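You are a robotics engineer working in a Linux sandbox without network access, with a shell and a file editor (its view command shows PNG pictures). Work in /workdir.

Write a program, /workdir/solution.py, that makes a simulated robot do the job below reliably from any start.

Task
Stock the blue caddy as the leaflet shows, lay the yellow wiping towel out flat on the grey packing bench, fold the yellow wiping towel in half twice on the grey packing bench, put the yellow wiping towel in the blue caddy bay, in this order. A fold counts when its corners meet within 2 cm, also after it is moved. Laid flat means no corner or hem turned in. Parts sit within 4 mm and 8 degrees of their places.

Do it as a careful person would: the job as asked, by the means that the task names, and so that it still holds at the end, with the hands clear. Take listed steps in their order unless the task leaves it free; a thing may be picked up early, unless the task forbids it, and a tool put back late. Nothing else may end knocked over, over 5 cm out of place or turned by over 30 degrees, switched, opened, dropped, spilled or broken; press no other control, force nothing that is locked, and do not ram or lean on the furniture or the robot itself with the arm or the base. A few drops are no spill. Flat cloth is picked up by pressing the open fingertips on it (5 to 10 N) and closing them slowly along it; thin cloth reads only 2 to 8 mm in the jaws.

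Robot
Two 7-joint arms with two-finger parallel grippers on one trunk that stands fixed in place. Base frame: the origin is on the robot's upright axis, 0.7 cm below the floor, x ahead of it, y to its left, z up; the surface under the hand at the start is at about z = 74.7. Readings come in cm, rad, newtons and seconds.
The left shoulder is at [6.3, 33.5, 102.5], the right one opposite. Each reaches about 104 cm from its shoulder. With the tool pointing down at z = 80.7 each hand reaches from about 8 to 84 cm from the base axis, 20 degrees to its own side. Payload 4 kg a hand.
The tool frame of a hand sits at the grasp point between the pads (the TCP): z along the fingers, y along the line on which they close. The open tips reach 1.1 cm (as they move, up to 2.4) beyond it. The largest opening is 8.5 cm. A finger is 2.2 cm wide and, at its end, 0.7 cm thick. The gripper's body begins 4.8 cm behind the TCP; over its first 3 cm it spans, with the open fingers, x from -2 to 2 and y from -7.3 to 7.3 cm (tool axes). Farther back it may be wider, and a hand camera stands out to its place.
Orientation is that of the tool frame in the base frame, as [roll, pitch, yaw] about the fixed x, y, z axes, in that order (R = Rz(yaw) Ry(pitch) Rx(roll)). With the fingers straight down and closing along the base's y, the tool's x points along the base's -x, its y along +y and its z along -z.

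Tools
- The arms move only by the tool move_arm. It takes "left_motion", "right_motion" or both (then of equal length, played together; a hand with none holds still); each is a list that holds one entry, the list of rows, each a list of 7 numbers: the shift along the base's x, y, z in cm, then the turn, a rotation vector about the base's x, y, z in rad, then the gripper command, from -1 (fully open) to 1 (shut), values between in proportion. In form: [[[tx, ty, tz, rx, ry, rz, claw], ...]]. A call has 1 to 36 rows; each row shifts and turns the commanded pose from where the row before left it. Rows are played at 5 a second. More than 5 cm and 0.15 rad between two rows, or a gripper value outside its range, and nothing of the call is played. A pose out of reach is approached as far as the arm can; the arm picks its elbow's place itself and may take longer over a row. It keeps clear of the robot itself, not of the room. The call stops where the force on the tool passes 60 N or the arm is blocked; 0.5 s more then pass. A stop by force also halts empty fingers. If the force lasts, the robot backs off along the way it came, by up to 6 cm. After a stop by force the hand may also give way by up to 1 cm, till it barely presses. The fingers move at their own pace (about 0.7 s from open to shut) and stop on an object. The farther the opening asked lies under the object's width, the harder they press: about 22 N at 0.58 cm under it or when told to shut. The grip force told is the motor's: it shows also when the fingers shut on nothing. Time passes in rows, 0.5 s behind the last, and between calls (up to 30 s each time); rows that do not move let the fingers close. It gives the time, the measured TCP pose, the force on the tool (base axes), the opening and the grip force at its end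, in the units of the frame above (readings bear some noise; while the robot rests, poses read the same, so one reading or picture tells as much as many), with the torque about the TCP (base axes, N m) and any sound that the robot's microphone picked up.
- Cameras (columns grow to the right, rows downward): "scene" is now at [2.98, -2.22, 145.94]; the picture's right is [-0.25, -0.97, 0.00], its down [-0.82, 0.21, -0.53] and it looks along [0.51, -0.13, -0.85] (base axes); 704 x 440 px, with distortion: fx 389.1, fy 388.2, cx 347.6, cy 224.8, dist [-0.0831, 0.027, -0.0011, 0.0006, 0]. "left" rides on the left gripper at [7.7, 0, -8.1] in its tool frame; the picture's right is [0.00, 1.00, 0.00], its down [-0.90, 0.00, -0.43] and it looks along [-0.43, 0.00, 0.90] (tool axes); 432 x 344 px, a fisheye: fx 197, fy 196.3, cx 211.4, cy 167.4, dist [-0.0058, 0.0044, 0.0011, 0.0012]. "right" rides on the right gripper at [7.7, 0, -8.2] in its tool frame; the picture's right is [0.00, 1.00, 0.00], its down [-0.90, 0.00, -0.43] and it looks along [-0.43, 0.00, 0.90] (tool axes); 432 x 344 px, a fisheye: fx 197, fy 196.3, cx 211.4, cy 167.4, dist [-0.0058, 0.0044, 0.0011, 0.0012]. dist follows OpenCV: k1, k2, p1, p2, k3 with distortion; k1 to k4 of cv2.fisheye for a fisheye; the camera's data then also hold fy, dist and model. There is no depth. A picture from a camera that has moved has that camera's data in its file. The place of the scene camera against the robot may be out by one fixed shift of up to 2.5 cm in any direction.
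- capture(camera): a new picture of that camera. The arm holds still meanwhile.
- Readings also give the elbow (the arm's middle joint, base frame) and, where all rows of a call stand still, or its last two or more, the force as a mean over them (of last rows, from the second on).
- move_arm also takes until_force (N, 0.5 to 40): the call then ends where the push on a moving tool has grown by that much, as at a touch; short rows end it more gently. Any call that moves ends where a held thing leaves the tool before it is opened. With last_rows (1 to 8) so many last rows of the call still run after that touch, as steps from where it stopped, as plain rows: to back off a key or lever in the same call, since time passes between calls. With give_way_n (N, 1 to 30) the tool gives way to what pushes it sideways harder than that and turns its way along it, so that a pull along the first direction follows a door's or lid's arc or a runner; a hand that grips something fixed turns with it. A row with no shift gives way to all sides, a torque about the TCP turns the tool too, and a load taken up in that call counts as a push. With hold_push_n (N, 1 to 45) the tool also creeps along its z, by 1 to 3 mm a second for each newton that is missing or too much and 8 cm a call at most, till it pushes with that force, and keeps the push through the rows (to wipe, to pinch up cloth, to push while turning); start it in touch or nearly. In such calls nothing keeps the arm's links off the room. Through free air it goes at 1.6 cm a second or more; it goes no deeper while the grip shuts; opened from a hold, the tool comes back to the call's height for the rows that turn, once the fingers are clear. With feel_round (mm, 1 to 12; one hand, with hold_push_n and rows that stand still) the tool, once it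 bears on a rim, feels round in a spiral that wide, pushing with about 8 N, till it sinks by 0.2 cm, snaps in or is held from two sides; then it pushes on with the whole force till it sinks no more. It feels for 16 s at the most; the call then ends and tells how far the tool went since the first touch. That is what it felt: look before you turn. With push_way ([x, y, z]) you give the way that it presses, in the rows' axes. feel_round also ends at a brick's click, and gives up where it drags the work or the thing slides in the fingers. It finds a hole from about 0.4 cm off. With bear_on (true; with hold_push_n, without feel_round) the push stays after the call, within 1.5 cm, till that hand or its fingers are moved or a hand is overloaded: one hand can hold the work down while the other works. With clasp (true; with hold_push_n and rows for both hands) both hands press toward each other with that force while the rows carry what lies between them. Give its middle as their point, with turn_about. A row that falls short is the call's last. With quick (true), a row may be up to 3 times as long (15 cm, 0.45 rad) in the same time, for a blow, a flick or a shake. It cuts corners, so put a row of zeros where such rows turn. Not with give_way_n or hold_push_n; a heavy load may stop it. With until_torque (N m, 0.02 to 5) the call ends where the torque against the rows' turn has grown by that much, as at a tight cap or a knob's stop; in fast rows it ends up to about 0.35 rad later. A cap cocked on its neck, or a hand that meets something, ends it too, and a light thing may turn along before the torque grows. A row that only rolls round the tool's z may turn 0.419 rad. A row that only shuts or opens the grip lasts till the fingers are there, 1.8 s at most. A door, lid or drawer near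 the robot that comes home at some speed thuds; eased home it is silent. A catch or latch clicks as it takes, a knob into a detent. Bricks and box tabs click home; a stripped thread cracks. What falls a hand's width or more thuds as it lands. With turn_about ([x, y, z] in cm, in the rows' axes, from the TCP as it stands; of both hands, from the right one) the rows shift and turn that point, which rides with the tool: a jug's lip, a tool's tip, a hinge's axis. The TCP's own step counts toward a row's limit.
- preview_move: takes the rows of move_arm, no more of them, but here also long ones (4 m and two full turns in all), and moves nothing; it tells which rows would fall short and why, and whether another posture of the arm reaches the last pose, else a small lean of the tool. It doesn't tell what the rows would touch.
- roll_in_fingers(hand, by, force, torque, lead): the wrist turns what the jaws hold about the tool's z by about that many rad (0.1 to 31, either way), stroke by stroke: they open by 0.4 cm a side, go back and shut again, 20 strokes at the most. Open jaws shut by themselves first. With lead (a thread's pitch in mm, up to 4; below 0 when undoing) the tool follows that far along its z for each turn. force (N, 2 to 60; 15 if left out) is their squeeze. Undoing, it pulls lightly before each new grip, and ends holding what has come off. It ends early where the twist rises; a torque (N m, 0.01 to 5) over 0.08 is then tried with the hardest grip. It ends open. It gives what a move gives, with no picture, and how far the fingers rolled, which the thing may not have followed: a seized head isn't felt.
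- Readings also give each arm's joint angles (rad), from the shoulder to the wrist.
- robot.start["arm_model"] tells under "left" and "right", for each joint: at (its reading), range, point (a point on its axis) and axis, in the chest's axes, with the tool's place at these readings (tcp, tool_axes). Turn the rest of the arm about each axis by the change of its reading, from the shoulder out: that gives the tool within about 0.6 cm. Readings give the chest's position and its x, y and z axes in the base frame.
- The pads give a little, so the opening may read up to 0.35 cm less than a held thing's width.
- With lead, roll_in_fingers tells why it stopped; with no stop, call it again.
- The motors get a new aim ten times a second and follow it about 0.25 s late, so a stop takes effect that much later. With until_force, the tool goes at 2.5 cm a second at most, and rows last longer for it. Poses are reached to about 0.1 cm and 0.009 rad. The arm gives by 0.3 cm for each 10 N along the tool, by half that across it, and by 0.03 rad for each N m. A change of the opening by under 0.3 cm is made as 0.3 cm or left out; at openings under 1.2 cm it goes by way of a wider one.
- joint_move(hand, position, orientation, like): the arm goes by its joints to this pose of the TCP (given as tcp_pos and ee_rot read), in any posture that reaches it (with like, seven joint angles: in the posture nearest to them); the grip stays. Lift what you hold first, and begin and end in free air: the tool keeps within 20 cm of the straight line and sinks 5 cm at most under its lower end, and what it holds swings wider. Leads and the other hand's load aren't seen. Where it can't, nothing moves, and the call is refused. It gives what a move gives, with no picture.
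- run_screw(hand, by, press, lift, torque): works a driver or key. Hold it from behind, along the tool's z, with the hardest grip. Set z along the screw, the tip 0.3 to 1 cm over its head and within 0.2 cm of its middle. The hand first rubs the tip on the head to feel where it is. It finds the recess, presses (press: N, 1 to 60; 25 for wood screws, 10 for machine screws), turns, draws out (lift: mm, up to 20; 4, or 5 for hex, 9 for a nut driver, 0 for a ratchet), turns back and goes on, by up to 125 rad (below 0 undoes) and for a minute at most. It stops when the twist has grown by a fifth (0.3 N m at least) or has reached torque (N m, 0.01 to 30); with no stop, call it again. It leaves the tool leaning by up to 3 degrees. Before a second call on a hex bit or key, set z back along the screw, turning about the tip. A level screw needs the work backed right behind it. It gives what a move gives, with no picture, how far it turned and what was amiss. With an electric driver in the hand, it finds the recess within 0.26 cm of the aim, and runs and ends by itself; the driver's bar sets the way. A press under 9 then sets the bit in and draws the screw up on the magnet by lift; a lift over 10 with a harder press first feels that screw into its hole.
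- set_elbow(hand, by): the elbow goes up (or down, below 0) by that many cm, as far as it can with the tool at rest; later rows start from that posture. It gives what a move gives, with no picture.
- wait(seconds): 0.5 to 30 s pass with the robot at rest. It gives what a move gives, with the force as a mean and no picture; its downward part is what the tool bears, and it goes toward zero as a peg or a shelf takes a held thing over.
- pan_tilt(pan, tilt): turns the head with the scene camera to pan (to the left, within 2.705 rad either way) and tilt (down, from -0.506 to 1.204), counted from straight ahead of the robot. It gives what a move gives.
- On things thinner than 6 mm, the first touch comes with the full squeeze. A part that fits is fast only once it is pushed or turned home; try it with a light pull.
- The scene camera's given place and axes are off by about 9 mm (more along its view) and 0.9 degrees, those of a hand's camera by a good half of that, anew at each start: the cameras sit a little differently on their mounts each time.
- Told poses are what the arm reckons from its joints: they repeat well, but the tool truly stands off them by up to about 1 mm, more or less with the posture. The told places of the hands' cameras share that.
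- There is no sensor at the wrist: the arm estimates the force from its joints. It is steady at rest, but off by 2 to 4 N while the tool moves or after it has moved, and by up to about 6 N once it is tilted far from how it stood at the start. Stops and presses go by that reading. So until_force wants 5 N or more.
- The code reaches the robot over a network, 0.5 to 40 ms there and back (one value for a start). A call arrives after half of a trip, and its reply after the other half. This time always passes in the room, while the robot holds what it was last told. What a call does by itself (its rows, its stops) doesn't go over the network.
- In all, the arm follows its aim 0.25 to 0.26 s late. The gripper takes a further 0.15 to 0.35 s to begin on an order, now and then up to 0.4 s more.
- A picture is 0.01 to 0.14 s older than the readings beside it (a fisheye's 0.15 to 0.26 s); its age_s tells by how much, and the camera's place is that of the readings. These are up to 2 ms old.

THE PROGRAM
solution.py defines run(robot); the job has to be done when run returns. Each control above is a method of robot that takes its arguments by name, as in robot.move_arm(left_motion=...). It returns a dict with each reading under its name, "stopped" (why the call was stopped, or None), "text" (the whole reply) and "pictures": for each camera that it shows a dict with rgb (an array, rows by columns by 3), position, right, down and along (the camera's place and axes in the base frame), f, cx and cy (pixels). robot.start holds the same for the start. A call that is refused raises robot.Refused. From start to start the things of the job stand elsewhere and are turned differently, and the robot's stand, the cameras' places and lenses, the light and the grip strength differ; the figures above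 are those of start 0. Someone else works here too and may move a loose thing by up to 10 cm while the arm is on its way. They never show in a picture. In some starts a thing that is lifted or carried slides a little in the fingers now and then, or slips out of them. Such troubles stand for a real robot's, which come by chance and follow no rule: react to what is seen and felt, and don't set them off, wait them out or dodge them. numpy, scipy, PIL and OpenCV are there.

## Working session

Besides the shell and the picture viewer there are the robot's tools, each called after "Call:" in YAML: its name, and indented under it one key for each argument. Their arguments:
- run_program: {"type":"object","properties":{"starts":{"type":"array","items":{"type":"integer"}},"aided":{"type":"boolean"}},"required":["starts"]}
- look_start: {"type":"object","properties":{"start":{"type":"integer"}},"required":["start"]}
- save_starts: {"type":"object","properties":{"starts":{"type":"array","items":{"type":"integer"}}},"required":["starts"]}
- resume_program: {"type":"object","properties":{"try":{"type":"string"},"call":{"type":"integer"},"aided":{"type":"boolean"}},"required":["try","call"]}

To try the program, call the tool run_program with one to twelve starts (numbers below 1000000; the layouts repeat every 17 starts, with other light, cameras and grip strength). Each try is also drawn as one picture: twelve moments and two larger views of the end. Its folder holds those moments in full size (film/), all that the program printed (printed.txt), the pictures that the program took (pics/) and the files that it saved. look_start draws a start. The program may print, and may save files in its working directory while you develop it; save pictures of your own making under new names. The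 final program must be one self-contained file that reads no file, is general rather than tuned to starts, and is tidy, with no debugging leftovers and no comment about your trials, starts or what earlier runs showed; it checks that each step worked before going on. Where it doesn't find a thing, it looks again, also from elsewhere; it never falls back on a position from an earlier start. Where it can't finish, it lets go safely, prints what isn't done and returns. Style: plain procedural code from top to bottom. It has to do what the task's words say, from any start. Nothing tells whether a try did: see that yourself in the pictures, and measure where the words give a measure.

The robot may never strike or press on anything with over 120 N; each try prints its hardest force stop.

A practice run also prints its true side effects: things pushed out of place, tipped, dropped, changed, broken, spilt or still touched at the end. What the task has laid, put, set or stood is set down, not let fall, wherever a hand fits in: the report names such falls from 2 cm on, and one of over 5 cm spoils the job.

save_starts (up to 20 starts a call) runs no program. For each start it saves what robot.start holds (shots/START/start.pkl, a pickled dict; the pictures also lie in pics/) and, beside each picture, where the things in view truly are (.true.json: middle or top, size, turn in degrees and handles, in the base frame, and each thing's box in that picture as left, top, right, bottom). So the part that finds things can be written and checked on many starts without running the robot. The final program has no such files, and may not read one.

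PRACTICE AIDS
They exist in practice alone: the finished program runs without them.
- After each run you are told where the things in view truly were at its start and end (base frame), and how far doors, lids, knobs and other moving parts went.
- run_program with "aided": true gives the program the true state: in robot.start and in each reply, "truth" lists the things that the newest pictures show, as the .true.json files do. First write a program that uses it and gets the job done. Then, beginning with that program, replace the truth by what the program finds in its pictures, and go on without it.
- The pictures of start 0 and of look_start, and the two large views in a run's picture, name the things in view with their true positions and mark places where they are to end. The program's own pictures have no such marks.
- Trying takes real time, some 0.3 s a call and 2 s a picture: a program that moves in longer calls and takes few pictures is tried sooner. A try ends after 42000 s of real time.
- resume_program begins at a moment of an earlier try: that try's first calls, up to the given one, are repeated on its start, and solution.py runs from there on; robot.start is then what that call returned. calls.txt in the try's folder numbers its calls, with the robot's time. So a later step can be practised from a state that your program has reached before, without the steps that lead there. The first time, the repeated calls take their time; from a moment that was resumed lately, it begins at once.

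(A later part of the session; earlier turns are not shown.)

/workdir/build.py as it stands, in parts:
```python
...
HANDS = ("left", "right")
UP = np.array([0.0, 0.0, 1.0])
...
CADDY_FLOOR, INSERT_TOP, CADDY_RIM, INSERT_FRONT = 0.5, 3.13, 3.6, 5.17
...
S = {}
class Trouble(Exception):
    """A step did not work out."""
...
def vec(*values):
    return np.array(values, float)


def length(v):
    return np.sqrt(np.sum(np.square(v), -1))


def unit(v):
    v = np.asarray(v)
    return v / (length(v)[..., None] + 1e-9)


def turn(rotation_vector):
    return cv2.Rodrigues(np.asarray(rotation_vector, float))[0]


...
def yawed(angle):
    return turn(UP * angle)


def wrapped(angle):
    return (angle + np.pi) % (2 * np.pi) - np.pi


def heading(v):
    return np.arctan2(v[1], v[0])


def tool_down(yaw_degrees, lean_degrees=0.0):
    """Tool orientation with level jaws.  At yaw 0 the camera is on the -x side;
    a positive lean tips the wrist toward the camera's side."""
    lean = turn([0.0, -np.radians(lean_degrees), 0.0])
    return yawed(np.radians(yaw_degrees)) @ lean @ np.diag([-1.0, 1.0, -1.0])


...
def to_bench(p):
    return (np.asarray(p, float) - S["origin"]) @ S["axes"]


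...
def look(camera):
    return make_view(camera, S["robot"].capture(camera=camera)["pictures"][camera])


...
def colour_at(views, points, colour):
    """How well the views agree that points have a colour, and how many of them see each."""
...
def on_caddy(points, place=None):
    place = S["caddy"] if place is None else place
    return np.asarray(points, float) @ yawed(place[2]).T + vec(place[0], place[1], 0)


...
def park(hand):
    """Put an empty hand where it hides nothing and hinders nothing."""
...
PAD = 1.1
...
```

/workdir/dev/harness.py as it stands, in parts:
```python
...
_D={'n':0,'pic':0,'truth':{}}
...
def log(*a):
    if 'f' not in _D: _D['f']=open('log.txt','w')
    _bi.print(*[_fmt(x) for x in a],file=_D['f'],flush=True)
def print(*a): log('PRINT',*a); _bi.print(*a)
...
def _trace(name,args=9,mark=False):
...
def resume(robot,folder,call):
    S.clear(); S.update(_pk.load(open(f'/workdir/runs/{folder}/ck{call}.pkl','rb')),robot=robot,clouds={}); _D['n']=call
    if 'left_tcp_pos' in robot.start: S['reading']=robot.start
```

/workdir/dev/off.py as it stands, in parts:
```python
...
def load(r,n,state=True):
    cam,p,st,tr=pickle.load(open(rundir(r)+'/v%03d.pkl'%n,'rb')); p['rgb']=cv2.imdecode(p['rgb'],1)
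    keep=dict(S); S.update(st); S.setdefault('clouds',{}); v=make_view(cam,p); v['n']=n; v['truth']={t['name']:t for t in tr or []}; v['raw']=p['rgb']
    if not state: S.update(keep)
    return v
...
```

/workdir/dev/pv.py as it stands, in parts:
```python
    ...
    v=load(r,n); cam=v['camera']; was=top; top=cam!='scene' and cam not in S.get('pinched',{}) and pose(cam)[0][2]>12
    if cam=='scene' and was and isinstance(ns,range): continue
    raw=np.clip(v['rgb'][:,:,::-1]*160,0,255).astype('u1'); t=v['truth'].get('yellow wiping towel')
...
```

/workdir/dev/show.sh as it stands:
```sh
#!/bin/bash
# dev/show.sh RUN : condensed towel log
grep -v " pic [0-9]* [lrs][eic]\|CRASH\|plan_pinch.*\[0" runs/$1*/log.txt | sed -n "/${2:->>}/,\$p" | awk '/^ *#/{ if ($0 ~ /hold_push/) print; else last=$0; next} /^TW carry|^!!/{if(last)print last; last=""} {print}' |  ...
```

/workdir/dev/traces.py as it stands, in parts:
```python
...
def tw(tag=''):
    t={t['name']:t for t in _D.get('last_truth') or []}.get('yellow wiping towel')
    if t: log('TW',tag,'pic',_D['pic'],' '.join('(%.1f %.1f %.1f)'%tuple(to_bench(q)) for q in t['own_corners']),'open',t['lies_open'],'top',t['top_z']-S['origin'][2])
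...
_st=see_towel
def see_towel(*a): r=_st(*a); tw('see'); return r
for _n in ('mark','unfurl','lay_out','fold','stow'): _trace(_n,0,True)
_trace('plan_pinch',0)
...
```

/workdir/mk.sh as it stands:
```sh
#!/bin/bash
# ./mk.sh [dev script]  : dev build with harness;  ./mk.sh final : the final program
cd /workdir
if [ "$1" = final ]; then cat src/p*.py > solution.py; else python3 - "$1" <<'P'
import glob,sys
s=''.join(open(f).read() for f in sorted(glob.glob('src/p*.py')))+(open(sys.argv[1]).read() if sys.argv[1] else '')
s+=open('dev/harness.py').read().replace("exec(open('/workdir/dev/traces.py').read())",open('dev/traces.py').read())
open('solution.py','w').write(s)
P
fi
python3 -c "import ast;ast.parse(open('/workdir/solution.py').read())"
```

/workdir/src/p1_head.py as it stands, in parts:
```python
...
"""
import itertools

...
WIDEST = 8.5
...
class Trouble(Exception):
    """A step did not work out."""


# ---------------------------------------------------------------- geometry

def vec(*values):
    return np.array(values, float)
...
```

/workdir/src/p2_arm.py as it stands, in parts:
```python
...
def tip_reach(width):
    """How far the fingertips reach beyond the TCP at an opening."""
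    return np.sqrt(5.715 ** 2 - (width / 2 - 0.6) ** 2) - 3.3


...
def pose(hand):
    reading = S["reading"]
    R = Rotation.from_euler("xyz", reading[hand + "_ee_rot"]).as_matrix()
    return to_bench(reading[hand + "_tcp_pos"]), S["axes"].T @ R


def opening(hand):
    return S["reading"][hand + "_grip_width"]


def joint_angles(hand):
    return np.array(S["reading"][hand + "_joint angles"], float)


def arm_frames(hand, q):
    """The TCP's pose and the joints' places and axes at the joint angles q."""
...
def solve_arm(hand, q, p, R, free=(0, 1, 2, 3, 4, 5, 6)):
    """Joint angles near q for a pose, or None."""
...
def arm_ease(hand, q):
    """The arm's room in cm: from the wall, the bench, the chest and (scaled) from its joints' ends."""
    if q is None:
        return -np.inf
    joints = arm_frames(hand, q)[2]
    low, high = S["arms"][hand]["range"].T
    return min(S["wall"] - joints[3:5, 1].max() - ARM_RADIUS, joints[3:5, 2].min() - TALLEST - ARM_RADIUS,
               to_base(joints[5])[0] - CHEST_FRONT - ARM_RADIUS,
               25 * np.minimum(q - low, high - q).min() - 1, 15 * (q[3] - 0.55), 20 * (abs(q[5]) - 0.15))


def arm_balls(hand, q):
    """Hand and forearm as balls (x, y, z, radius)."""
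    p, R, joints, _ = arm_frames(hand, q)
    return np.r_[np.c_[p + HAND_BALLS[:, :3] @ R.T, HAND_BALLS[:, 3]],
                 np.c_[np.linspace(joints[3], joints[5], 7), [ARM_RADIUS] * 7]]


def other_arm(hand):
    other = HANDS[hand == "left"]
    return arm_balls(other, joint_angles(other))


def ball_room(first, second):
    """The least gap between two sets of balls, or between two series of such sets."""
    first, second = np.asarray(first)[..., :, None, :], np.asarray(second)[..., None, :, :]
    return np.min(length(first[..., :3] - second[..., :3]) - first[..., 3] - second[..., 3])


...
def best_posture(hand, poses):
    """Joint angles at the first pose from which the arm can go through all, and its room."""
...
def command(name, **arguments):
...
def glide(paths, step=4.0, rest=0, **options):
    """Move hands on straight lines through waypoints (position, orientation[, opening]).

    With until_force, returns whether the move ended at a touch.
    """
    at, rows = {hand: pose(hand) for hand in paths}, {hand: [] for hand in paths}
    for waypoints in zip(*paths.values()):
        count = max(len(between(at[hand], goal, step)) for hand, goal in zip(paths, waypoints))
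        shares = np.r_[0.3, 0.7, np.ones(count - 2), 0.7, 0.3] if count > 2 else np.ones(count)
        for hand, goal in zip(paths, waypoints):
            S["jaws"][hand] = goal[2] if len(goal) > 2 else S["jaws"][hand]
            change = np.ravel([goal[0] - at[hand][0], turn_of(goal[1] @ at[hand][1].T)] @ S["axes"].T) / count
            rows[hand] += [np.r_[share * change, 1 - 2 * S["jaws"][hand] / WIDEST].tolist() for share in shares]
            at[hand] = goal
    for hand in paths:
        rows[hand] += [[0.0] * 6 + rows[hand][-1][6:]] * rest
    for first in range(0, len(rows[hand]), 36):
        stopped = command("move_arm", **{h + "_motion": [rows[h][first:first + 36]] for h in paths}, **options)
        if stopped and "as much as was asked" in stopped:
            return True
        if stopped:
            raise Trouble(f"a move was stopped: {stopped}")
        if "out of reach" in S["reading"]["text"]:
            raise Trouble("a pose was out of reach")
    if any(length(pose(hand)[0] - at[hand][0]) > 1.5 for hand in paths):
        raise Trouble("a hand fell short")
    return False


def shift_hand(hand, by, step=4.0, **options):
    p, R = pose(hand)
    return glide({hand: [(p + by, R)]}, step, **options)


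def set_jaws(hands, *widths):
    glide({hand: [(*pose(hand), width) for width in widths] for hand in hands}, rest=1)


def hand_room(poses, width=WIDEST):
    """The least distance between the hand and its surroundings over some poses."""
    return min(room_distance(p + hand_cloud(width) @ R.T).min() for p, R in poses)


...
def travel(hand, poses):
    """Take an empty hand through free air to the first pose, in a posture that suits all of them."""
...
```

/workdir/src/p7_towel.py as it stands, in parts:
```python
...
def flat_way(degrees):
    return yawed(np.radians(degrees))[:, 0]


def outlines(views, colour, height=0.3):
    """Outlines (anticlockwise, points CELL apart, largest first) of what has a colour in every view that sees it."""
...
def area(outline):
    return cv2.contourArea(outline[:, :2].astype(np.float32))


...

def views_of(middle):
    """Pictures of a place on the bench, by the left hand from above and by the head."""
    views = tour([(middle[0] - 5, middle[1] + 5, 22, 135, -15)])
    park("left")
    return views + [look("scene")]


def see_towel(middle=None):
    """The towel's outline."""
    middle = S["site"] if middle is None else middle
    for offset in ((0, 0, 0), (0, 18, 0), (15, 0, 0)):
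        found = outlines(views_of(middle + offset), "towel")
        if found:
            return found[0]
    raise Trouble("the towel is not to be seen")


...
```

View /workdir/v/a.png

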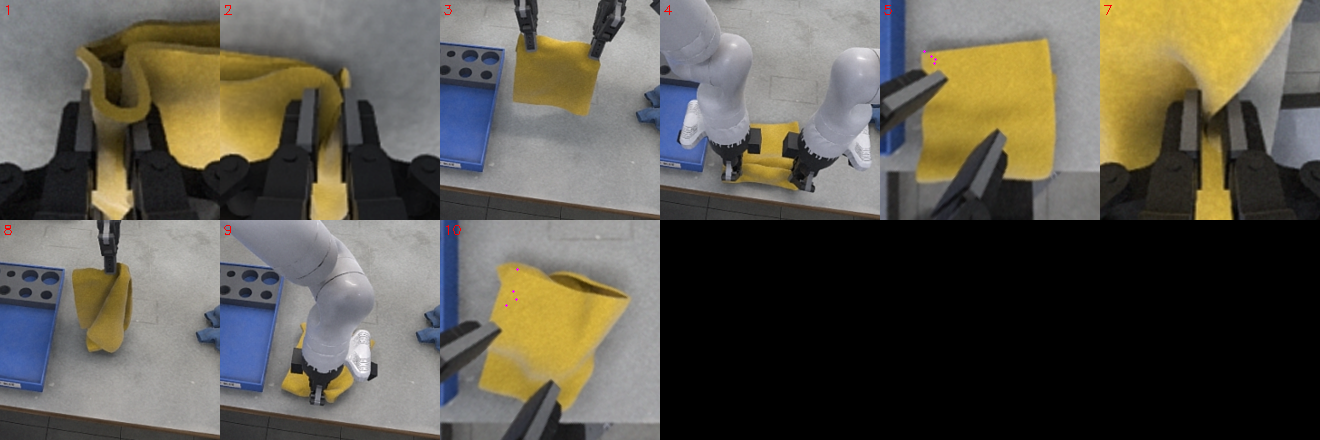

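```bash
cd /workdir
cp src/p8_fold.py dev/p8_old.py
python3 - <<'E'
s=open('src/p2_arm.py').read()
s=s.replace("15 * (q[3] - 0.55)","15 * (q[3] - 0.4)")
open('src/p2_arm.py','w').write(s)
s=open('src/p7_towel.py').read()
s=s.replace('''def views_of(middle):''','''def four_corners(outline):
    """The corners (anticlockwise) of a roughly oblong outline, from the run of its sides near each."""
    box = np.c_[cv2.boxPoints(cv2.minAreaRect(outline[:, :2].astype(np.float32))), np.zeros(4)]
    corners = []
    for k, corner in enumerate(box):
        axes = unit([box[(k + 1) % 4] - corner, box[k - 1] - corner])
        local, lines = (outline - corner) @ axes.T, []
        for along, off in (local.T, local.T[::-1]):
            near = (along > off + 1.5) & (along < 10) & (off < 4)
            lines.append(np.polyfit(along[near], off[near], 1) if near.sum() > 15 else (0, 0))
        corners.append(corner + np.linalg.solve([[-lines[0][0], 1], [1, -lines[1][0]]], np.array(lines)[:, 1]) @ axes)
    return np.array(corners)


def views_of(middle):''')
s=s.replace('''def see_towel(middle=None):
    """The towel's outline."""''','''def see_towel(middle=None, height=0.3):
    """The towel's outline."""''')
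s=s.replace('''"towel")
        if found:
            return found[0]''','''"towel", height)
        if found:
            S["towel"] = found[0]
            return found[0]''')
open('src/p7_towel.py','w').write(s)
E
cat > src/p8_fold.py <<'E'
# ------------------------------------------------------- handling the towel
# A track is a list of (point, axes) for a pinched place of the towel; the jaws
# close along the first of the axes.  A kind of pinch is the opening that it
# begins with, whether one finger stays put, and what the jaws must read then.

WRIST_LENGTH, WRIST_REACH = 31.0, 71.0
AT_CORNER = 4.4, True, (0.1, 0.95)
ONE_LAYER = 5.0, False, (0.1, 0.95)
TWO_LAYERS = 7.4, False, (0.66, 1.9)
AT_CREASE = 6.0, True, (0.66, 2.5)


def facing(degrees):
    return yawed(np.radians(degrees))


def tip_pose(hand, point, R):
    """The tool pose with the shut fingertips' lowest edge at a point, tipped toward the shoulder if it is too far."""
    shoulder = arm_frames(hand, joint_angles(hand))[2][1]
    for angle in np.arange(0, 1.5, 0.04):
        tilted = turn(unit(np.cross(UP, shoulder - point)) * angle) @ R
        p = point - tip_reach(0.0) * tilted[:, 2] + PAD * abs(tilted[2, 0]) * UP
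        if length(p - WRIST_LENGTH * tilted[:, 2] - shoulder) < WRIST_REACH:
            break
    return p, tilted


def track_poses(hand, grip, track):
    """Tool poses along a track; grip is the tool's orientation in the track's axes."""
    return [tip_pose(hand, point, axes @ grip) for point, axes in track]


def approach(track, kind):
    """A track, preceded by the way down of the open hand."""
    (point, axes), (width, one_sided, _) = track[0], kind
    return [(point - one_sided * width / 2 * axes[:, 0] + height * UP, axes) for height in (14, 0)] + track


def follow(hand, track, kind, grip):
    """Where the arm is at each step if the hand pinches with a grip and follows a track; None if it cannot."""
    poses = track_poses(hand, grip, approach(track, kind))
    lifted = [(p + 1.2 * UP, R) for p, R in poses]
    if abs(poses[1][1][2, 1]) > 0.03 or min(hand_room(lifted[:2], kind[0]), hand_room(lifted[2:], 2.5)) < 0.6:
        return None
    q, ease = best_posture(hand, poses)
    if ease < 0.5:
        return None
    balls = []
    for p, R in poses:
        solved = solve_arm(hand, q, p, R)
        q = q if solved is None else solved
        balls.append(arm_balls(hand, q))
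    return balls


def plan_pinch(tracks, kind):
    """Grips with which the hands can follow tracks without meeting each other, or None."""
    options, found = itertools.product((0, 12, -12, 25, -25), range(-48, 49, 8), (90, 270)), []
    for skew, lean, flip in sorted(options, key=lambda option: 2 * abs(option[0]) + abs(option[1])):
        for hand, track in tracks.items():
            grip = tool_down(skew + flip, lean)
            balls = follow(hand, track, kind, grip)
            if balls is None:
                continue
            if len(tracks) == 1 and ball_room(balls[:3], other_arm(hand)) > 1:
                return {hand: grip}
            for other, other_grip, other_balls in found:
                if other != hand and ball_room(balls, other_balls) > 1.5:
                    return {hand: grip, other: other_grip}
            found.append((hand, grip, balls))
    return None


def sweep(hands, push, width, one_sided):
    """Bear on the cloth with the fingertips and go slowly to an opening."""
    paths = {}
    for hand in hands:
        shift_hand(hand, -UP * pose(hand)[0][2], step=0.25, until_force=6)
        (p, R), now = pose(hand), S["jaws"][hand]
        way = one_sided * R @ S["pinched"][hand][0]
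        widths = [now] * 4 + list(np.linspace(now, width, 11))
        paths[hand] = [(p + (now - was) / 2 * way, R, to) for was, to in zip(widths, widths[1:] + [width])]
    glide(paths, rest=3, hold_push_n=push, push_way=[0, 0, -1])


def check_unmoved(hand, point):
    """Make sure, with a hand's camera, that the towel's edge near a point is still where it was last seen."""
    view, outline = look(hand), S["towel"]
    inward = np.cross(UP, unit(np.roll(outline, -4, 0) - np.roll(outline, 4, 0)))
    (inside, seen), (outside, seen_too) = (colour_at([view], outline + k * inward, "towel") for k in (1.0, -1.5))
    near = (length(outline - point) < 9) & (seen * seen_too > 0)
    if near.sum() > 15 and np.mean((inside - outside)[near] > 0.4) < 0.5:
        raise Trouble("the towel is no longer where it was")


def pinch(options, kind):
    """Pinch up the towel at the beginning of the first set of tracks that the hands can follow; returns that set."""
    for tracks in options:
        grips = plan_pinch(tracks, kind)
        if grips:
            break
    else:
        raise Trouble("the towel cannot be reached there")
    width, one_sided, (thinnest, thickest) = kind
    poses = {hand: track_poses(hand, grips[hand], approach(tracks[hand], kind)) for hand in tracks}
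    set_jaws(tracks, width)
    for hand in tracks:
        travel(hand, poses[hand])
    for hand in tracks:
        check_unmoved(hand, tracks[hand][0][0])
    S["pinched"].update(grips)
    glide({hand: [(poses[hand][1][0] + 3.0 * UP, poses[hand][1][1])] for hand in tracks}, step=3.0, rest=1)
    sweep(tracks, 8, 0.0, one_sided)
    for hand in tracks:
        if not thinnest < opening(hand) < thickest:
            raise Trouble(f"the {hand} hand pinched {opening(hand):.2f} cm of towel")
    return tracks


def carry(tracks, first=0, last=None, step=2.0, rest=0):
    """Move the pinched places of the towel along a part of their tracks."""
    glide({hand: track_poses(hand, S["pinched"][hand], tracks[hand][first:last]) for hand in tracks}, step, rest)
    if any(opening(hand) < 0.08 for hand in tracks):
        raise Trouble("the towel slipped out of the fingers")


def release(hands, width=5.0, smooth=False):
    """Let go of the towel; to smooth the pinched ridges out, the fingers bear on it while they open."""
    if smooth:
        sweep(hands, 4, width, True)
    else:
        set_jaws(hands, width / 2, width)
    glide({hand: [(pose(hand)[0] + 4 * UP, pose(hand)[1])] for hand in hands}, step=1.0)
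    glide({hand: [tip_pose(hand, np.maximum(pose(hand)[0], [-999, -999, 17]), pose(hand)[1])] for hand in hands})
    for hand in hands:
        del S["pinched"][hand]


def laying(end, axes, degrees, drop, drag, end_height=0.9):
    """A track that lays down cloth which hangs by drop, and drags it, so that it stretches from end toward degrees."""
    way = drop + drag
    return [(end + distance * flat_way(degrees) + max(height, end_height) * UP, axes) for distance, height in
            ((way + 1.5, drop + 3), (way, drop), (0.5 * way, 0.5 * drop), (0.17 * way, 0.12 * drop), (0, 0))]


def by_corner(place, inward, hem):
    """Where to pinch by a corner, sweeping along its hem to the left (1) or right (-1) of the way inward."""
    axes = yawed(heading(inward) + hem * np.pi / 4)
    return place + axes @ vec(AT_CORNER[0] + 1.2, -1.3 * hem, 0), axes


E
cat > src/p8_fold2.py <<'E'
# -------------------------------------------------------- folding the towel

def crease_tracks(ends, inset, end, end_yaw, side, drop, end_height):
    """Tracks that lift the towel by the left and right end of a crease and lay it down doubled.

    It then trails along (side 1) or against (side -1) end_yaw.
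    """
    start, yaw = np.mean(ends, 0), np.degrees(heading(ends[0] - ends[1])) - 90
    yaw = end_yaw + (yaw - end_yaw + 180) % 360 - 180
    tracks = {}
    for hand, sign in zip(HANDS, (1, -1)):
        offset = vec(0, sign * (length(ends[0] - ends[1]) / 2 - inset), 0)
        lay = laying(end + facing(end_yaw) @ offset, facing(end_yaw), end_yaw + 90 - 90 * side, drop, 5, end_height)
        tracks[hand] = [(start + facing(turned) @ offset + height * UP, facing(turned))
                        for turned, height in ((yaw, 0), (yaw, drop + 5), ((yaw + end_yaw) / 2, drop + 6))]
        tracks[hand] += [(lay[0][0] + 2 * UP, lay[0][1])] + lay
    return tracks


def middle_lines(corners):
    """The ways to halve an oblong: (left end, right end) of each crease, in both orders."""
    middles = (corners + np.roll(corners, 1, 0)) / 2
    return [np.array([middles[k], middles[k - 2]]) for k in range(4)]


def fold(options, kind):
    tracks = pinch(options, kind)
    carry(tracks, 1, 5, step=1.6, rest=5)
    carry(tracks, 5, step=1.3)
    release(HANDS, kind[0])
    park("right")


def fold_first(outline):
    """Fold the flat towel so that it lies lengthwise before the robot, open to the left."""
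    options, slant = [], S["slant"]
    for ends in middle_lines(four_corners(outline)):
        for side in (1, -1):
            ahead = np.cross(unit(ends[0] - ends[1]), UP)
            end_yaw, end = slant + 90 * side, S["site"] - 7 * flat_way(slant + 90)
            twist = abs(wrapped(np.radians(end_yaw) - heading(ahead)))
            if twist < 2.4 and ahead[0] > -0.7:
                options.append((abs(heading(ahead) + 0.2) - 0.1 * side,
                                crease_tracks(ends + S["b1"] * side * ahead, 1.6, end, end_yaw, side, 14.0, 1.3)))
    fold([tracks for _, tracks in sorted(options, key=lambda option: option[0])], ONE_LAYER)


def fold_second(outline):
    """Fold the doubled towel across, so that the new crease lies toward the robot."""
    ends = min(middle_lines(four_corners(outline)), key=lambda e: length(e[0] - e[1]) - unit(e[0] - e[1]) @ [1, 2, 0])
    ahead, end = np.cross(unit(ends[0] - ends[1]), UP), S["site"] + vec(-5, 1, 0)
    fold([crease_tracks(ends + S["b2"] * ahead, 2.6, end, S["slant"], 1, 13.0, 2.0)], TWO_LAYERS)


def stow(outline):
    """Carry the folded towel by its last crease and lay it in the bay."""
    corners = four_corners(outline)
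    k = np.argmin((corners + np.roll(corners, 1, 0)) @ flat_way(S["slant"]))
    axes, tracks = yawed(heading(corners[k] - corners[k - 1]) + np.pi / 2), {}
    for hand, sign in zip(HANDS, (1, -1)):
        across = sign * (length(corners[k] - corners[k - 1]) / 2 - 2.6)
        point = (corners[k] + corners[k - 1]) / 2 + axes @ vec(S["deep"], across, 0)
        way = [(vec(-3, y + across, 22), None) for y in (-22, 0)]
        way += laying(vec(-12.3, across, CADDY_FLOOR), None, 0, 14, 2.5, 1.8)
        tracks[hand] = [(point + axes @ vec(x, 0, z), axes) for x, z in ((0, 0), (2, 10), (5, 21))]
        tracks[hand] += [(on_caddy(p), yawed(S["caddy"][2]) @ turn([0, tip * S["tip"], 0]))
                         for (p, _), tip in zip(way, (0, 0.5, 1, 1, 0.8, 0.4, 0.25))]
    pinch([tracks], AT_CREASE)
    carry(tracks, 1, 6, step=1.6, rest=5)
    carry(tracks, 6, step=1.3)
    release(HANDS, 3.6)
    park("right")


E
python3 - <<'E'
s=open('dev/traces.py').read()
a=s.index("for _n in ('mark'"); b=s.index("def tc")
s=s[:a]+'''for _n in ('mark','unfurl','spread','toss','fold_first','fold_second','stow'): _trace(_n,0,True)
_trace('plan_pinch',0)
_pinch=pinch
def pinch(*a,**k):
    try: return _pinch(*a,**k)
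    finally:
        if _D.get('film',True):
            for h in S['pinched']: look(h)
            tw('pinch')
'''+s[b:]
s=s.replace("def see_towel(*a): r=_st(*a); tw('see'); return r","def see_towel(*a,**k): r=_st(*a,**k); tw('see'); log('QUAD',area(r),' '.join('(%.1f %.1f)'%tuple(q[:2]) for q in four_corners(r))); return r")
open('dev/traces.py','w').write(s)
E
cat > dev/d4.py <<'E'
def dev_run(robot):
    resume(robot,'021_start16',180); S.update(slant=0,b1=.35,b2=.4,deep=3.2,tip=.45)
    fold_first(see_towel()); fold_second(see_towel(height=.7)); stow(see_towel(height=1.4)); see_towel(vec(-5,0,0),1.9)
E
./mk.sh dev/d4.py; cat > t2.py <<'E'
exec(open('dev/off.py').read())
for r,n,h in (('030',7,.7),('030',15,1.4),('028',7,.7),('034',5,1.4)):
    vs=[load(r,n),load(r,n+1)]; o=outlines(vs,'towel',h)[0]; print(four_corners(o)[:,:2].tolist().__repr__()[:0],four_corners(o)[:,:2].ravel(),np.array([to_bench(q)[:2] for q in vs[0]['truth']['yellow wiping towel']['own_corners']]).ravel())
E
python3 t2.py
```

```text
 [-19.5  -20.   -18.57 -36.81  14.06 -36.24  14.83 -20.42] [-19.05 -19.84  14.76 -19.91  14.84 -21.01 -18.77 -21.44]
 [ -0.59 -19.93  -1.39 -36.    15.87 -36.    15.31 -19.4 ] [ 13.76 -19.8   14.97 -19.12  15.45 -20.42  14.65 -20.61]
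 [-18.28 -12.   -18.46 -46.08  -1.82 -45.81  -1.85 -11.7 ] [ -2.93 -11.86  -1.83 -11.78  -1.81 -45.58  -2.41 -45.67]
 [ -7.77 -19.18  -7.72 -35.62   9.8  -35.65   9.67 -19.2 ] [  7.06 -19.8    8.57 -18.73   9.95 -19.95   9.84 -21.14]
```

Call:
resume_program:
  try: "021_start16"
  call: 180
  aided: true

```text
start 16: the program ran to its end; ended at 524 s after 40 calls; force stops 0; side effects: wiping towel is still touched; picture: runs/036_start16/film.png
truly, at the start (base frame, cm): soda wash bottle middle [81.4, 35.7, 79.7], turned -110.0 degrees; top-up water bottle middle [61.7, 39.7, 81.2], turned -89.0 degrees; terminal grease tub middle [53.6, 47.2, 77.2], turned -89.0 degrees; bulb hydrometer middle [53.7, 39.6, 81.7], turned -89.0 degrees; spare fuse tube middle [31.7, 38.8, 77.3], turned 103.0 degrees; plus post adapter middle [45.7, 39.5, 76.9], turned -89.0 degrees; minus post adapter middle [35.4, 51.6, 76.4], turned 9.0 degrees; terminal brush middle [62.2, 46.8, 78.8], turned 139.0 degrees; yellow wiping towel middle [51.3, -4.2, 75.9], its own corners [[49.7, -8.0, 74.3], [41.2, -3.1, 74.3], [47.7, 4.4, 76.2], [60.5, -15.9, 74.3]], 30% lying open; grey packing bench top [70.4, -15.1, 74.0], turned -89.0 degrees; blue caddy bay top [45.0, 21.8, 74.5], turned -89.0 degrees; supplies stand middle [49.7, 43.3, 74.9], turned -89.0 degrees; blue call-out caddy middle [50.5, 21.8, 75.8], turned -89.0 degrees; blue work t-shirt middle [52.3, -36.6, 78.1], its own corners (two of the hem, then the upper outer ends) [[56.5, -23.0, 74.1], [54.2, -36.6, 74.1], [44.6, -28.1, 74.2], [60.1, -29.6, 74.1]], the middle of its top edge [51.7, -50.6, 74.9], 13% lying open
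truly, at the end (base frame, cm): soda wash bottle middle [81.4, 35.7, 79.7], turned -110.0 degrees; top-up water bottle middle [61.7, 39.7, 81.2], turned -89.0 degrees; terminal grease tub middle [53.6, 47.2, 77.2], turned -89.0 degrees; bulb hydrometer middle [53.7, 39.6, 81.7], turned -89.0 degrees; minus post adapter middle [35.4, 51.6, 76.4], turned 9.0 degrees; terminal brush middle [62.2, 46.8, 78.8], turned 139.0 degrees; yellow wiping towel middle [48.9, -6.8, 74.7], its own corners [[33.6, 1.0, 75.0], [64.1, 1.2, 74.6], [64.2, 0.5, 74.3], [33.6, 0.6, 74.3]], 47% lying open; grey packing bench top [70.4, -15.1, 74.0], turned -89.0 degrees; blue caddy bay top [45.0, 21.8, 74.5], turned -89.0 degrees; blue work t-shirt middle [52.3, -36.6, 78.1], its own corners (two of the hem, then the upper outer ends) [[52.7, -22.0, 74.1], [54.2, -36.6, 74.1], [44.6, -28.1, 74.2], [60.1, -29.6, 74.1]], the middle of its top edge [51.7, -50.6, 74.9], 13% lying open; blue call-out caddy middle [50.5, 21.8, 75.8], turned -89.0 degrees
CRASH Trouble('a move was stopped: stopped in row 8 (right hand): the held thing left the tool; the comman
```

```bash
cd /workdir && rm v/a.png; C=7 W=200 python3 dev/pv.py 036 && dev/show.sh 036 '#' 210 | head -70
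```

```text
TW see pic 2 (14.7 -12.8 0.4) (14.2 -46.6 0.3) (-18.9 -45.6 0.4) (-18.6 -12.5 0.4) open 0.99 top 1.13
QUAD 1104.73 (-19.1 -46.0) (14.2 -47.3) (14.6 -13.1) (-18.8 -12.7)
>> fold_first at call 184
#193 t463 l [ -1.56 -14.58 2.77] R(89,-1,-0) F [-2 1 7] w 0.57 r [ -1.98 -45. 2.69] R(-91,0,0) F [-1 0 8] w 0.36 {hold_push_n:8}
TW pinch pic 6 (13.3 -12.8 0.4) (12.6 -46.5 0.3) (-16.9 -46.0 0.5) (-16.4 -12.4 0.3) open 0.91 top 1.83
#197 t474 l [-16.92 -15.72 18.99] R(-180,0,0) F [-2 0 1] w 0.51 r [ 13.4 -16.09 19. ] R(0,6,3) F [ 0 0 -1] w 0.36 
TW carry pic 7 (-19.0 -14.2 1.3) (14.6 -14.6 2.0) (14.7 -15.3 1.3) (-18.8 -15.9 1.1) open 0.12 top 18.13
#199 t481 l [-17.02 -36.25 3.66] R(-180,0,-0) F [-1 2 2] w 0.51 r [ 13.65 -36.21 3.75] R(-0,-0,0) F [0 2 0] w 0.36 
TW carry pic 8 (-18.9 -21.1 1.0) (14.8 -21.2 0.6) (14.9 -21.9 0.3) (-18.8 -21.4 0.3) open 0.49 top 2.83
= fold_first -> None [0.8s]
TW see pic 10 (-18.9 -21.1 1.0) (14.8 -21.2 0.6) (14.9 -21.8 0.3) (-18.8 -21.5 0.3) open 0.50 top 1.93
QUAD 550.51 (-19.4 -21.2) (-18.5 -38.0) (14.1 -37.9) (14.8 -21.5)
>> fold_second at call 209
#218 t524 l [ -1.75 -23.77 2.91] R(-90,8,-0) F [-2 0 8] w 4.41 r [ -1.71 -35.59 2.78] R(90,8,-0) F [2 0 1] w 5.16 {hold_push_n:8}
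#217 t521 r [ -1.85 -35.66 2.14] R(90,8,-0) F [-1 -1 2] w 7.47 {until_force:6}
!! NOTE 218 stopped in row 8 (right hand): the held thing left the tool; the commanded pose is now the measured one
TW pinch pic 14 (-17.2 -20.6 1.0) (13.3 -20.8 0.6) (13.4 -21.5 0.3) (-17.2 -21.0 0.3) open 0.47 top 3.43
!! TROUBLE in fold_second a move was stopped: stopped in row 8 (right hand): the held thing left the tool; the commanded pose is now the measured one
```

View /workdir/v/a.png

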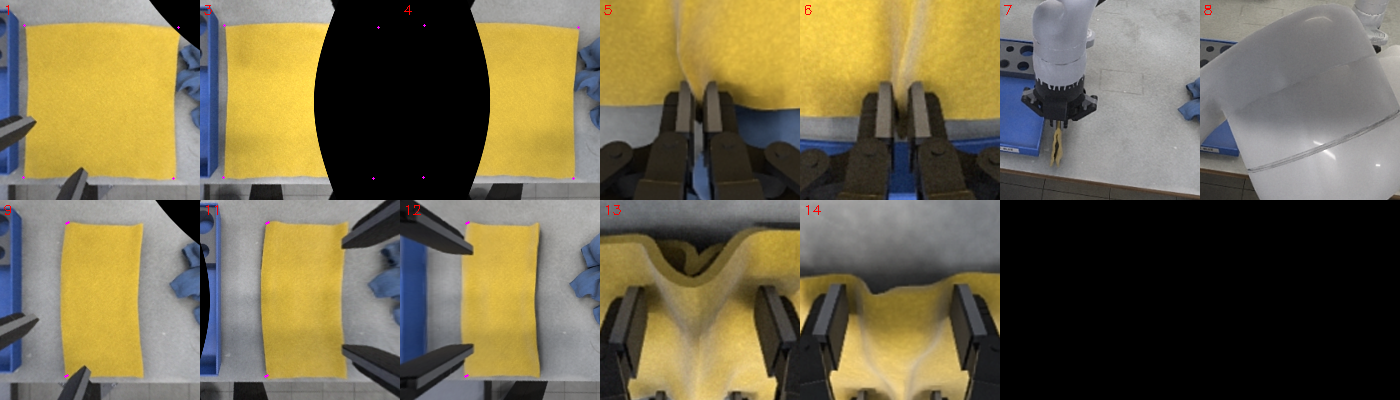

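```bash
cd /workdir && python3 - <<'E'
s=open('src/p8_fold.py').read()
a=s.index("def sweep"); b=s.index("def check_unmoved")
s=s[:a]+'''def sweep(hands, push, width, one_sided):
    """Bear on the cloth with the fingertips and go slowly to an opening, in stages that renew the push."""
    for hand in hands:
        shift_hand(hand, -UP * pose(hand)[0][2], step=0.25, until_force=6)
    first, places = S["jaws"][hand], {hand: pose(hand)[0] for hand in hands}
    stages = np.linspace(first, width, int(abs(width - first) / 1.9) + 2)
    for before, after in zip(stages, stages[1:]):
        paths, widths = {}, [before] * 3 + list(np.linspace(before, after, 5))
        for hand in hands:
            p, R = pose(hand)
            start, way = vec(*places[hand][:2], p[2]), one_sided * R @ S["pinched"][hand][0]
            paths[hand] = [(start + (first - was) / 2 * way, R, to) for was, to in zip(widths, widths[1:] + [after])]
        with contextlib.suppress(Slip):
            glide(paths, rest=1, hold_push_n=push, push_way=[0, 0, -1])
    command("move_arm", **{hand + "_motion": [[[0] * 6 + [1 - 2 * width / WIDEST]] * 2] for hand in hands})


'''+s[b:]
open('src/p8_fold.py','w').write(s)
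s=open('src/p1_head.py').read()
s=s.replace('import itertools','import contextlib\nimport itertools').replace('''work out."""
''','''work out."""


class Slip(Trouble):
    """The fingers lost what they held."""
''')
open('src/p1_head.py','w').write(s)
s=open('src/p2_arm.py').read()
s=s.replace('''            raise Trouble(f"a move was stopped: {stopped}")
        if "out''','''            raise (Slip if "left the tool" in stopped else Trouble)(f"a move was stopped: {stopped}")
        if "out''')
open('src/p2_arm.py','w').write(s)
E
cat > dev/d4.py <<'E'
def dev_run(robot):
    resume(robot,'036_start16',209)
    fold_second(S['towel']); stow(see_towel(height=1.4)); see_towel(vec(-5,0,0),1.9)
E
./mk.sh dev/d4.py
python3 - <<'E'
s=open('/workdir/dev/pv.py').read()
s=s.replace("    if cam=='scene' and was","    if top and pose(cam)[0][2]<19 and isinstance(ns,range): top=False; continue\n    if cam=='scene' and was")
open('/workdir/dev/pv.py','w').write(s)
E
sed -i 's/ey \[-0-9.\]\*\/\/g;/ey [-0-9.]*\/\/g; s\/ {hold_push_n:.}\/\/; s\/R([-0-9,]*) F\/F\/g;/' dev/show.sh; cat dev/show.sh
```

```text
#!/bin/bash
# dev/show.sh RUN : condensed towel log
grep -v " pic [0-9]* [lrs][eic]\|CRASH\|plan_pinch.*\[0" runs/$1*/log.txt | sed -n "/${2:->>}/,\$p" | awk '/^ *#/{ if ($0 ~ /hold_push/) print; else last=$0; next} /^TW carry|^!!/{if(last)print last; last=""} {print}' | sed 's/ q3 [-0-9.]* ey [-0-9.]*//g; s/ {hold_push_n:.}//; s/R([-0-9,]*) F/F/g; s/move_ //' | cut -c1-${3:-170}
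```

Call:
resume_program:
  try: "036_start16"
  call: 209
  aided: true

```text
start 16: the program ran to its end; ended at 638 s after 57 calls; force stops 0; side effects: none; picture: runs/037_start16/film.png
truly, at the start (base frame, cm): soda wash bottle middle [81.4, 35.7, 79.7], turned -110.0 degrees; top-up water bottle middle [61.7, 39.7, 81.2], turned -89.0 degrees; terminal grease tub middle [53.6, 47.2, 77.2], turned -89.0 degrees; bulb hydrometer middle [53.7, 39.6, 81.7], turned -89.0 degrees; spare fuse tube middle [31.7, 38.8, 77.3], turned 103.0 degrees; plus post adapter middle [45.7, 39.5, 76.9], turned -89.0 degrees; minus post adapter middle [35.4, 51.6, 76.4], turned 9.0 degrees; terminal brush middle [62.2, 46.8, 78.8], turned 139.0 degrees; yellow wiping towel middle [51.3, -4.2, 75.9], its own corners [[49.7, -8.0, 74.3], [41.2, -3.1, 74.3], [47.7, 4.4, 76.2], [60.5, -15.9, 74.3]], 30% lying open; grey packing bench top [70.4, -15.1, 74.0], turned -89.0 degrees; blue caddy bay top [45.0, 21.8, 74.5], turned -89.0 degrees; supplies stand middle [49.7, 43.3, 74.9], turned -89.0 degrees; blue call-out caddy middle [50.5, 21.8, 75.8], turned -89.0 degrees; blue work t-shirt middle [52.3, -36.6, 78.1], its own corners (two of the hem, then the upper outer ends) [[56.5, -23.0, 74.1], [54.2, -36.6, 74.1], [44.6, -28.1, 74.2], [60.1, -29.6, 74.1]], the middle of its top edge [51.7, -50.6, 74.9], 13% lying open
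truly, at the end (base frame, cm): soda wash bottle middle [81.4, 35.7, 79.7], turned -110.0 degrees; top-up water bottle middle [61.7, 39.7, 81.2], turned -89.0 degrees; terminal grease tub middle [53.6, 47.2, 77.2], turned -89.0 degrees; bulb hydrometer middle [53.7, 39.6, 81.7], turned -89.0 degrees; spare fuse tube middle [31.7, 38.8, 77.3], turned 103.0 degrees; plus post adapter middle [45.7, 39.5, 76.9], turned -89.0 degrees; minus post adapter middle [35.4, 51.6, 76.4], turned 9.0 degrees; terminal brush middle [62.2, 46.8, 78.8], turned 139.0 degrees; yellow wiping towel middle [44.0, 21.1, 75.8], its own corners [[49.7, 30.2, 74.8], [53.4, 28.1, 75.1], [53.0, 27.4, 74.8], [50.6, 28.6, 75.4]], 27% lying open; grey packing bench top [70.4, -15.1, 74.0], turned -89.0 degrees; blue caddy bay top [45.0, 21.8, 74.5], turned -89.0 degrees; blue work t-shirt middle [52.3, -36.6, 78.1], its own corners (two of the hem, then the upper outer ends) [[52.7, -22.0, 74.1], [54.2, -36.6, 74.1], [44.6, -28.1, 74.2], [60.1, -29.6, 74.1]], the middle of its top edge [51.7, -50.6, 74.9], 13% lying open; supplies stand middle [49.7, 43.3, 74.9], turned -89.0 degrees; blue call-out caddy middle [50.5, 21.8, 75.8], turned -89.0 degrees
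```

```bash
cd /workdir && rm v/a.png; C=5 W=220 python3 dev/pv.py 037 && dev/show.sh 037 '#' 210 | head -70
```

```text
#218 t526 l [ -1.77 -23.75 2.69] F [-3 0 9] w 5.49 r [ -1.69 -35.57 2.54] F [2 0 8] w 5.52
#219 t528 l [ -1.91 -23.73 2.98] F [-1 -2 9] w 3.63 r [ -1.79 -35.62 2.82] F [1 2 8] w 3.63
#220 t531 l [ -1.97 -23.64 3.1 ] F [-4 0 8] w 1.77 r [ -1.78 -35.63 2.95] F [1 0 9] w 1.83
#221 t534 l [ -1.83 -23.66 3.12] F [-4 -2 9] w 0.87 r [ -1.83 -35.62 2.95] F [1 1 8] w 0.84
TW pinch pic 4 (-15.2 -20.1 1.0) (11.5 -20.7 0.6) (11.7 -21.3 0.3) (-15.2 -20.4 0.3) open 0.42 top 4.03
#225 t542 l [ 12.83 -22.35 18.19] F [-3 -2 0] w 0.87 r [ 12.7 -34.4 18.05] F [0 3 0] w 0.81 
TW carry pic 5 (11.0 -18.8 2.8) (14.0 -19.3 2.4) (13.5 -19.7 1.9) (12.0 -19.4 1.9) open 0.09 top 19.03
#227 t548 l [ -6.58 -22.17 4.53] F [-1 0 2] w 0.87 r [ -6.58 -34.22 4.62] F [ 2 2 -2] w 0.81 
TW carry pic 6 (3.6 -18.6 0.3) (7.1 -18.9 0.8) (6.9 -19.7 0.5) (6.3 -19.2 0.3) open 0.22 top 5.43
= fold_second -> None [1.1s]
TW see pic 8 (3.6 -18.6 0.3) (8.0 -19.4 0.6) (6.9 -19.7 0.5) (6.3 -19.2 0.3) open 0.27 top 3.53
QUAD 281.47 (-9.5 -35.2) (6.8 -36.3) (7.6 -19.5) (-9.9 -18.9)
>> stow at call 237
#246 t592 l [ -8.6 -21.25 3.3 ] F [-2 2 7] w 4.65 r [ -8.35 -32.96 3.17] F [ 0 -1 8] w 4.59
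#247 t595 l [ -8.14 -21.21 3.53] F [-3 1 9] w 3.03 r [ -7.98 -32.95 3.4 ] F [ 0 -2 9] w 2.97
#248 t599 l [ -7.52 -21.25 3.65] F [-5 3 9] w 1.56 r [ -7.33 -32.71 3.55] F [-1 1 9] w 1.44
#249 t602 l [ -6.58 -21.34 3.81] F [-6 -2 8] w 0.84 r [ -6.36 -32.86 3.61] F [-4 1 8] w 0.96
TW pinch pic 12 (4.1 -18.8 0.3) (8.2 -19.6 0.7) (7.4 -19.9 0.5) (6.8 -19.4 0.3) open 0.23 top 3.73
#254 t614 l [ 6.67 6.04 19.57] F [-2 -4 2] w 0.81 r [ 6.11 -6.41 19.69] F [ 1 4 -3] w 0.87 
TW carry pic 13 (3.4 8.7 4.5) (5.1 6.1 3.4) (4.1 5.7 1.9) (3.4 6.7 1.8) open 0.09 top 19.93
#256 t621 l [-11.89 6. 4.86] F [ 1 -2 3] w 0.75 r [-11.88 -6.03 4.86] F [4 1 1] w 0.87 
TW carry pic 14 (-0.6 8.4 0.8) (2.9 6.3 1.3) (2.6 5.7 0.8) (0.2 6.8 1.4) open 0.24 top 4.73
= stow -> None [1.6s]
TW see pic 16 (-0.6 8.4 0.8) (3.0 6.3 1.1) (2.6 5.6 0.8) (0.2 6.8 1.4) open 0.27 top 3.93
QUAD 269.32 (-15.3 -7.9) (1.0 -9.8) (2.2 7.0) (-13.7 8.2)
```

View /workdir/v/a.png

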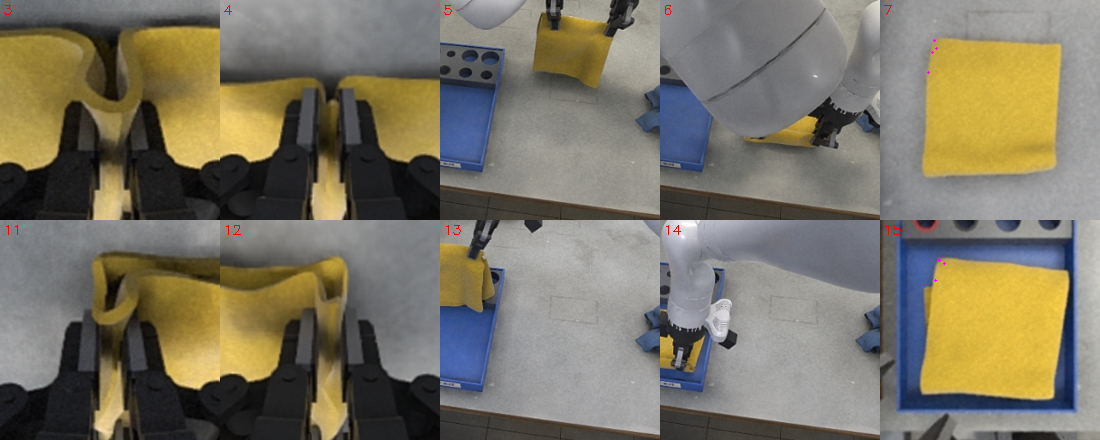

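```bash
cd /workdir
cat > dev/d5.py <<'E'
def slide_track(p,yaw):
    tr=[(p,facing(yaw)),(p+vec(-1,0,2.2),facing(yaw))]
    for x,y,z,a in ((-5,-30,2.2,-15),(-9,-28,2.2,-50),(-9,-23,3,-85),(-7,-17,6.5,-100),(-5.5,-11,7,-95),(-5.5,-5,6.5,-90),(-5.5,1,4.5,-90),(-5.5,6.3,2.6,-90)): tr.append((vec(x,y,z),facing(a)))
    return {'left':tr}
def dev_run(robot):
    resume(robot,'030_start16',236); see_towel(height=1.4)
    tr=pinch([slide_track(vec(2.6,-28,0),0)],(6.0,True,(.2,3)))
    for a,b in ((1,5),(5,7),(7,8),(8,9),(9,10)): carry(tr,a,b,step=1.2)
    release(['left'],3.4); see_towel(vec(-5,0,0),1.9)
E
./mk.sh dev/d5.py
```

```text
(no output)
```

Call:
resume_program:
  try: "030_start16"
  call: 236
  aided: true

```text
start 16: the program ran to its end; ended at 623 s after 32 calls; force stops 0; side effects: none; picture: runs/038_start16/film.png
truly, at the start (base frame, cm): soda wash bottle middle [81.4, 35.7, 79.7], turned -110.0 degrees; top-up water bottle middle [61.7, 39.7, 81.2], turned -89.0 degrees; terminal grease tub middle [53.6, 47.2, 77.2], turned -89.0 degrees; bulb hydrometer middle [53.7, 39.6, 81.7], turned -89.0 degrees; spare fuse tube middle [31.7, 38.8, 77.3], turned 103.0 degrees; plus post adapter middle [45.7, 39.5, 76.9], turned -89.0 degrees; minus post adapter middle [35.4, 51.6, 76.4], turned 9.0 degrees; terminal brush middle [62.2, 46.8, 78.8], turned 139.0 degrees; yellow wiping towel middle [51.3, -4.2, 75.9], its own corners [[49.7, -8.0, 74.3], [41.2, -3.1, 74.3], [47.7, 4.4, 76.2], [60.5, -15.9, 74.3]], 30% lying open; grey packing bench top [70.4, -15.1, 74.0], turned -89.0 degrees; blue caddy bay top [45.0, 21.8, 74.5], turned -89.0 degrees; supplies stand middle [49.7, 43.3, 74.9], turned -89.0 degrees; blue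 call-out caddy middle [50.5, 21.8, 75.8], turned -89.0 degrees; blue work t-shirt middle [52.3, -36.6, 78.1], its own corners (two of the hem, then the upper outer ends) [[56.5, -23.0, 74.1], [54.2, -36.6, 74.1], [44.6, -28.1, 74.2], [60.1, -29.6, 74.1]], the middle of its top edge [51.7, -50.6, 74.9], 13% lying open
truly, at the end (base frame, cm): soda wash bottle middle [81.4, 35.7, 79.7], turned -110.0 degrees; top-up water bottle middle [61.7, 39.7, 81.2], turned -89.0 degrees; terminal grease tub middle [53.6, 47.2, 77.2], turned -89.0 degrees; bulb hydrometer middle [53.7, 39.6, 81.7], turned -89.0 degrees; spare fuse tube middle [31.7, 38.8, 77.3], turned 103.0 degrees; plus post adapter middle [45.7, 39.5, 76.9], turned -89.0 degrees; minus post adapter middle [35.4, 51.6, 76.4], turned 9.0 degrees; terminal brush middle [62.2, 46.8, 78.8], turned 139.0 degrees; yellow wiping towel middle [45.5, 21.6, 75.7], its own corners [[53.4, 14.0, 74.8], [53.7, 14.0, 76.1], [52.7, 12.5, 75.8], [52.5, 13.0, 75.3]], 26% lying open; grey packing bench top [70.4, -15.1, 74.0], turned -89.0 degrees; blue caddy bay top [45.0, 21.8, 74.5], turned -89.0 degrees; blue work t-shirt middle [52.3, -36.6, 78.1], its own corners (two of the hem, then the upper outer ends) [[54.6, -22.2, 74.1], [54.2, -36.6, 74.1], [44.6, -28.1, 74.2], [60.1, -29.6, 74.1]], the middle of its top edge [51.7, -50.6, 74.9], 13% lying open; supplies stand middle [49.7, 43.3, 74.9], turned -89.0 degrees; blue call-out caddy middle [50.5, 21.8, 75.8], turned -89.0 degrees
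```

```bash
cd /workdir && rm v/a.png; C=8 W=200 python3 dev/pv.py 038 && dev/show.sh 038 '#' 210 | head -70
```

```text
TW see pic 2 (13.8 -19.8 0.3) (15.0 -19.1 1.3) (15.4 -20.4 1.3) (14.6 -20.6 0.8) open 0.27 top 3.43
QUAD 280.16 (-0.5 -19.9) (-1.4 -36.0) (15.9 -36.0) (15.3 -19.5)
#246 t587 l [ 0.58 -27.97 3.25] F [-2 1 9] w 4.53
#247 t589 l [ 1.07 -28.06 3.5 ] F [-2 3 9] w 2.88
#248 t592 l [ 1.69 -28.18 3.56] F [-5 1 9] w 1.53
#249 t594 l [ 2.71 -28.04 3.64] F [-6 2 7] w 0.84
TW pinch pic 4 (14.6 -19.8 0.3) (15.7 -19.1 1.3) (16.2 -20.4 1.3) (15.4 -20.6 0.8) open 0.24 top 3.93
#252 t601 l [ -8.88 -22.85 5.03] F [-2 -1 2] w 0.75 
TW carry pic 5 (3.7 -32.3 0.3) (4.2 -32.6 1.6) (3.7 -34.0 1.3) (3.2 -33.3 0.8) open 0.24 top 4.93
#254 t605 l [ -5.48 -10.98 9.44] F [-1 -1 1] w 0.75 
TW carry pic 6 (2.0 -23.0 0.3) (2.4 -23.5 1.6) (1.3 -24.6 1.3) (1.2 -23.8 0.8) open 0.22 top 9.13
#256 t607 l [-5.48 -5.04 8.87] F [-2 -1 -1] w 0.75 
TW carry pic 7 (2.9 -17.4 0.3) (3.4 -17.4 1.6) (2.3 -18.7 0.9) (2.1 -18.2 0.5) open 0.22 top 8.53
#258 t609 l [-5.54 1.05 6.82] F [-2 0 1] w 0.75 
TW carry pic 8 (2.9 -10.5 3.9) (3.3 -10.5 6.4) (2.0 -10.9 6.8) (1.9 -10.7 5.5) open 0.21 top 6.83
#260 t611 l [-5.53 6.2 5. ] F [-1 0 0] w 0.75 
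TW carry pic 9 (2.7 -7.8 0.8) (3.1 -7.8 2.1) (2.1 -9.2 1.8) (1.9 -8.8 1.3) open 0.25 top 4.73
TW see pic 11 (2.8 -7.8 0.8) (3.1 -7.8 2.1) (2.1 -9.3 1.8) (1.9 -8.8 1.3) open 0.26 top 4.43
QUAD 281.00 (-12.8 8.4) (-13.3 -8.4) (3.1 -9.1) (3.2 8.3)
```

View /workdir/v/a.png

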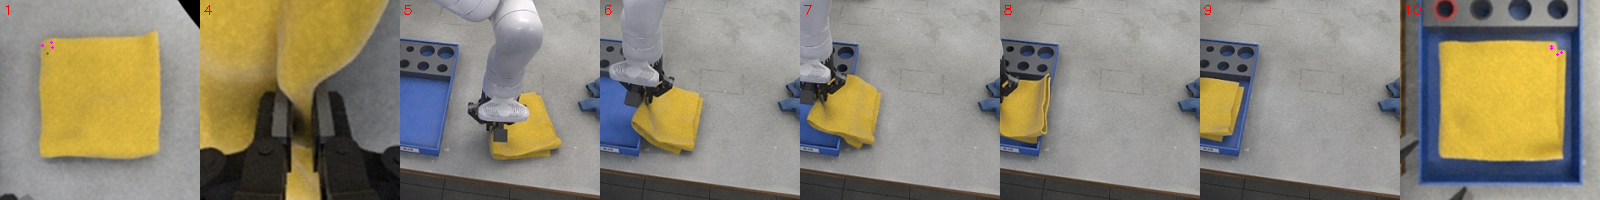

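```bash
cd /workdir
C=3 W=420 python3 dev/pv.py 038 9,10,11
```

```text
(no output)
```

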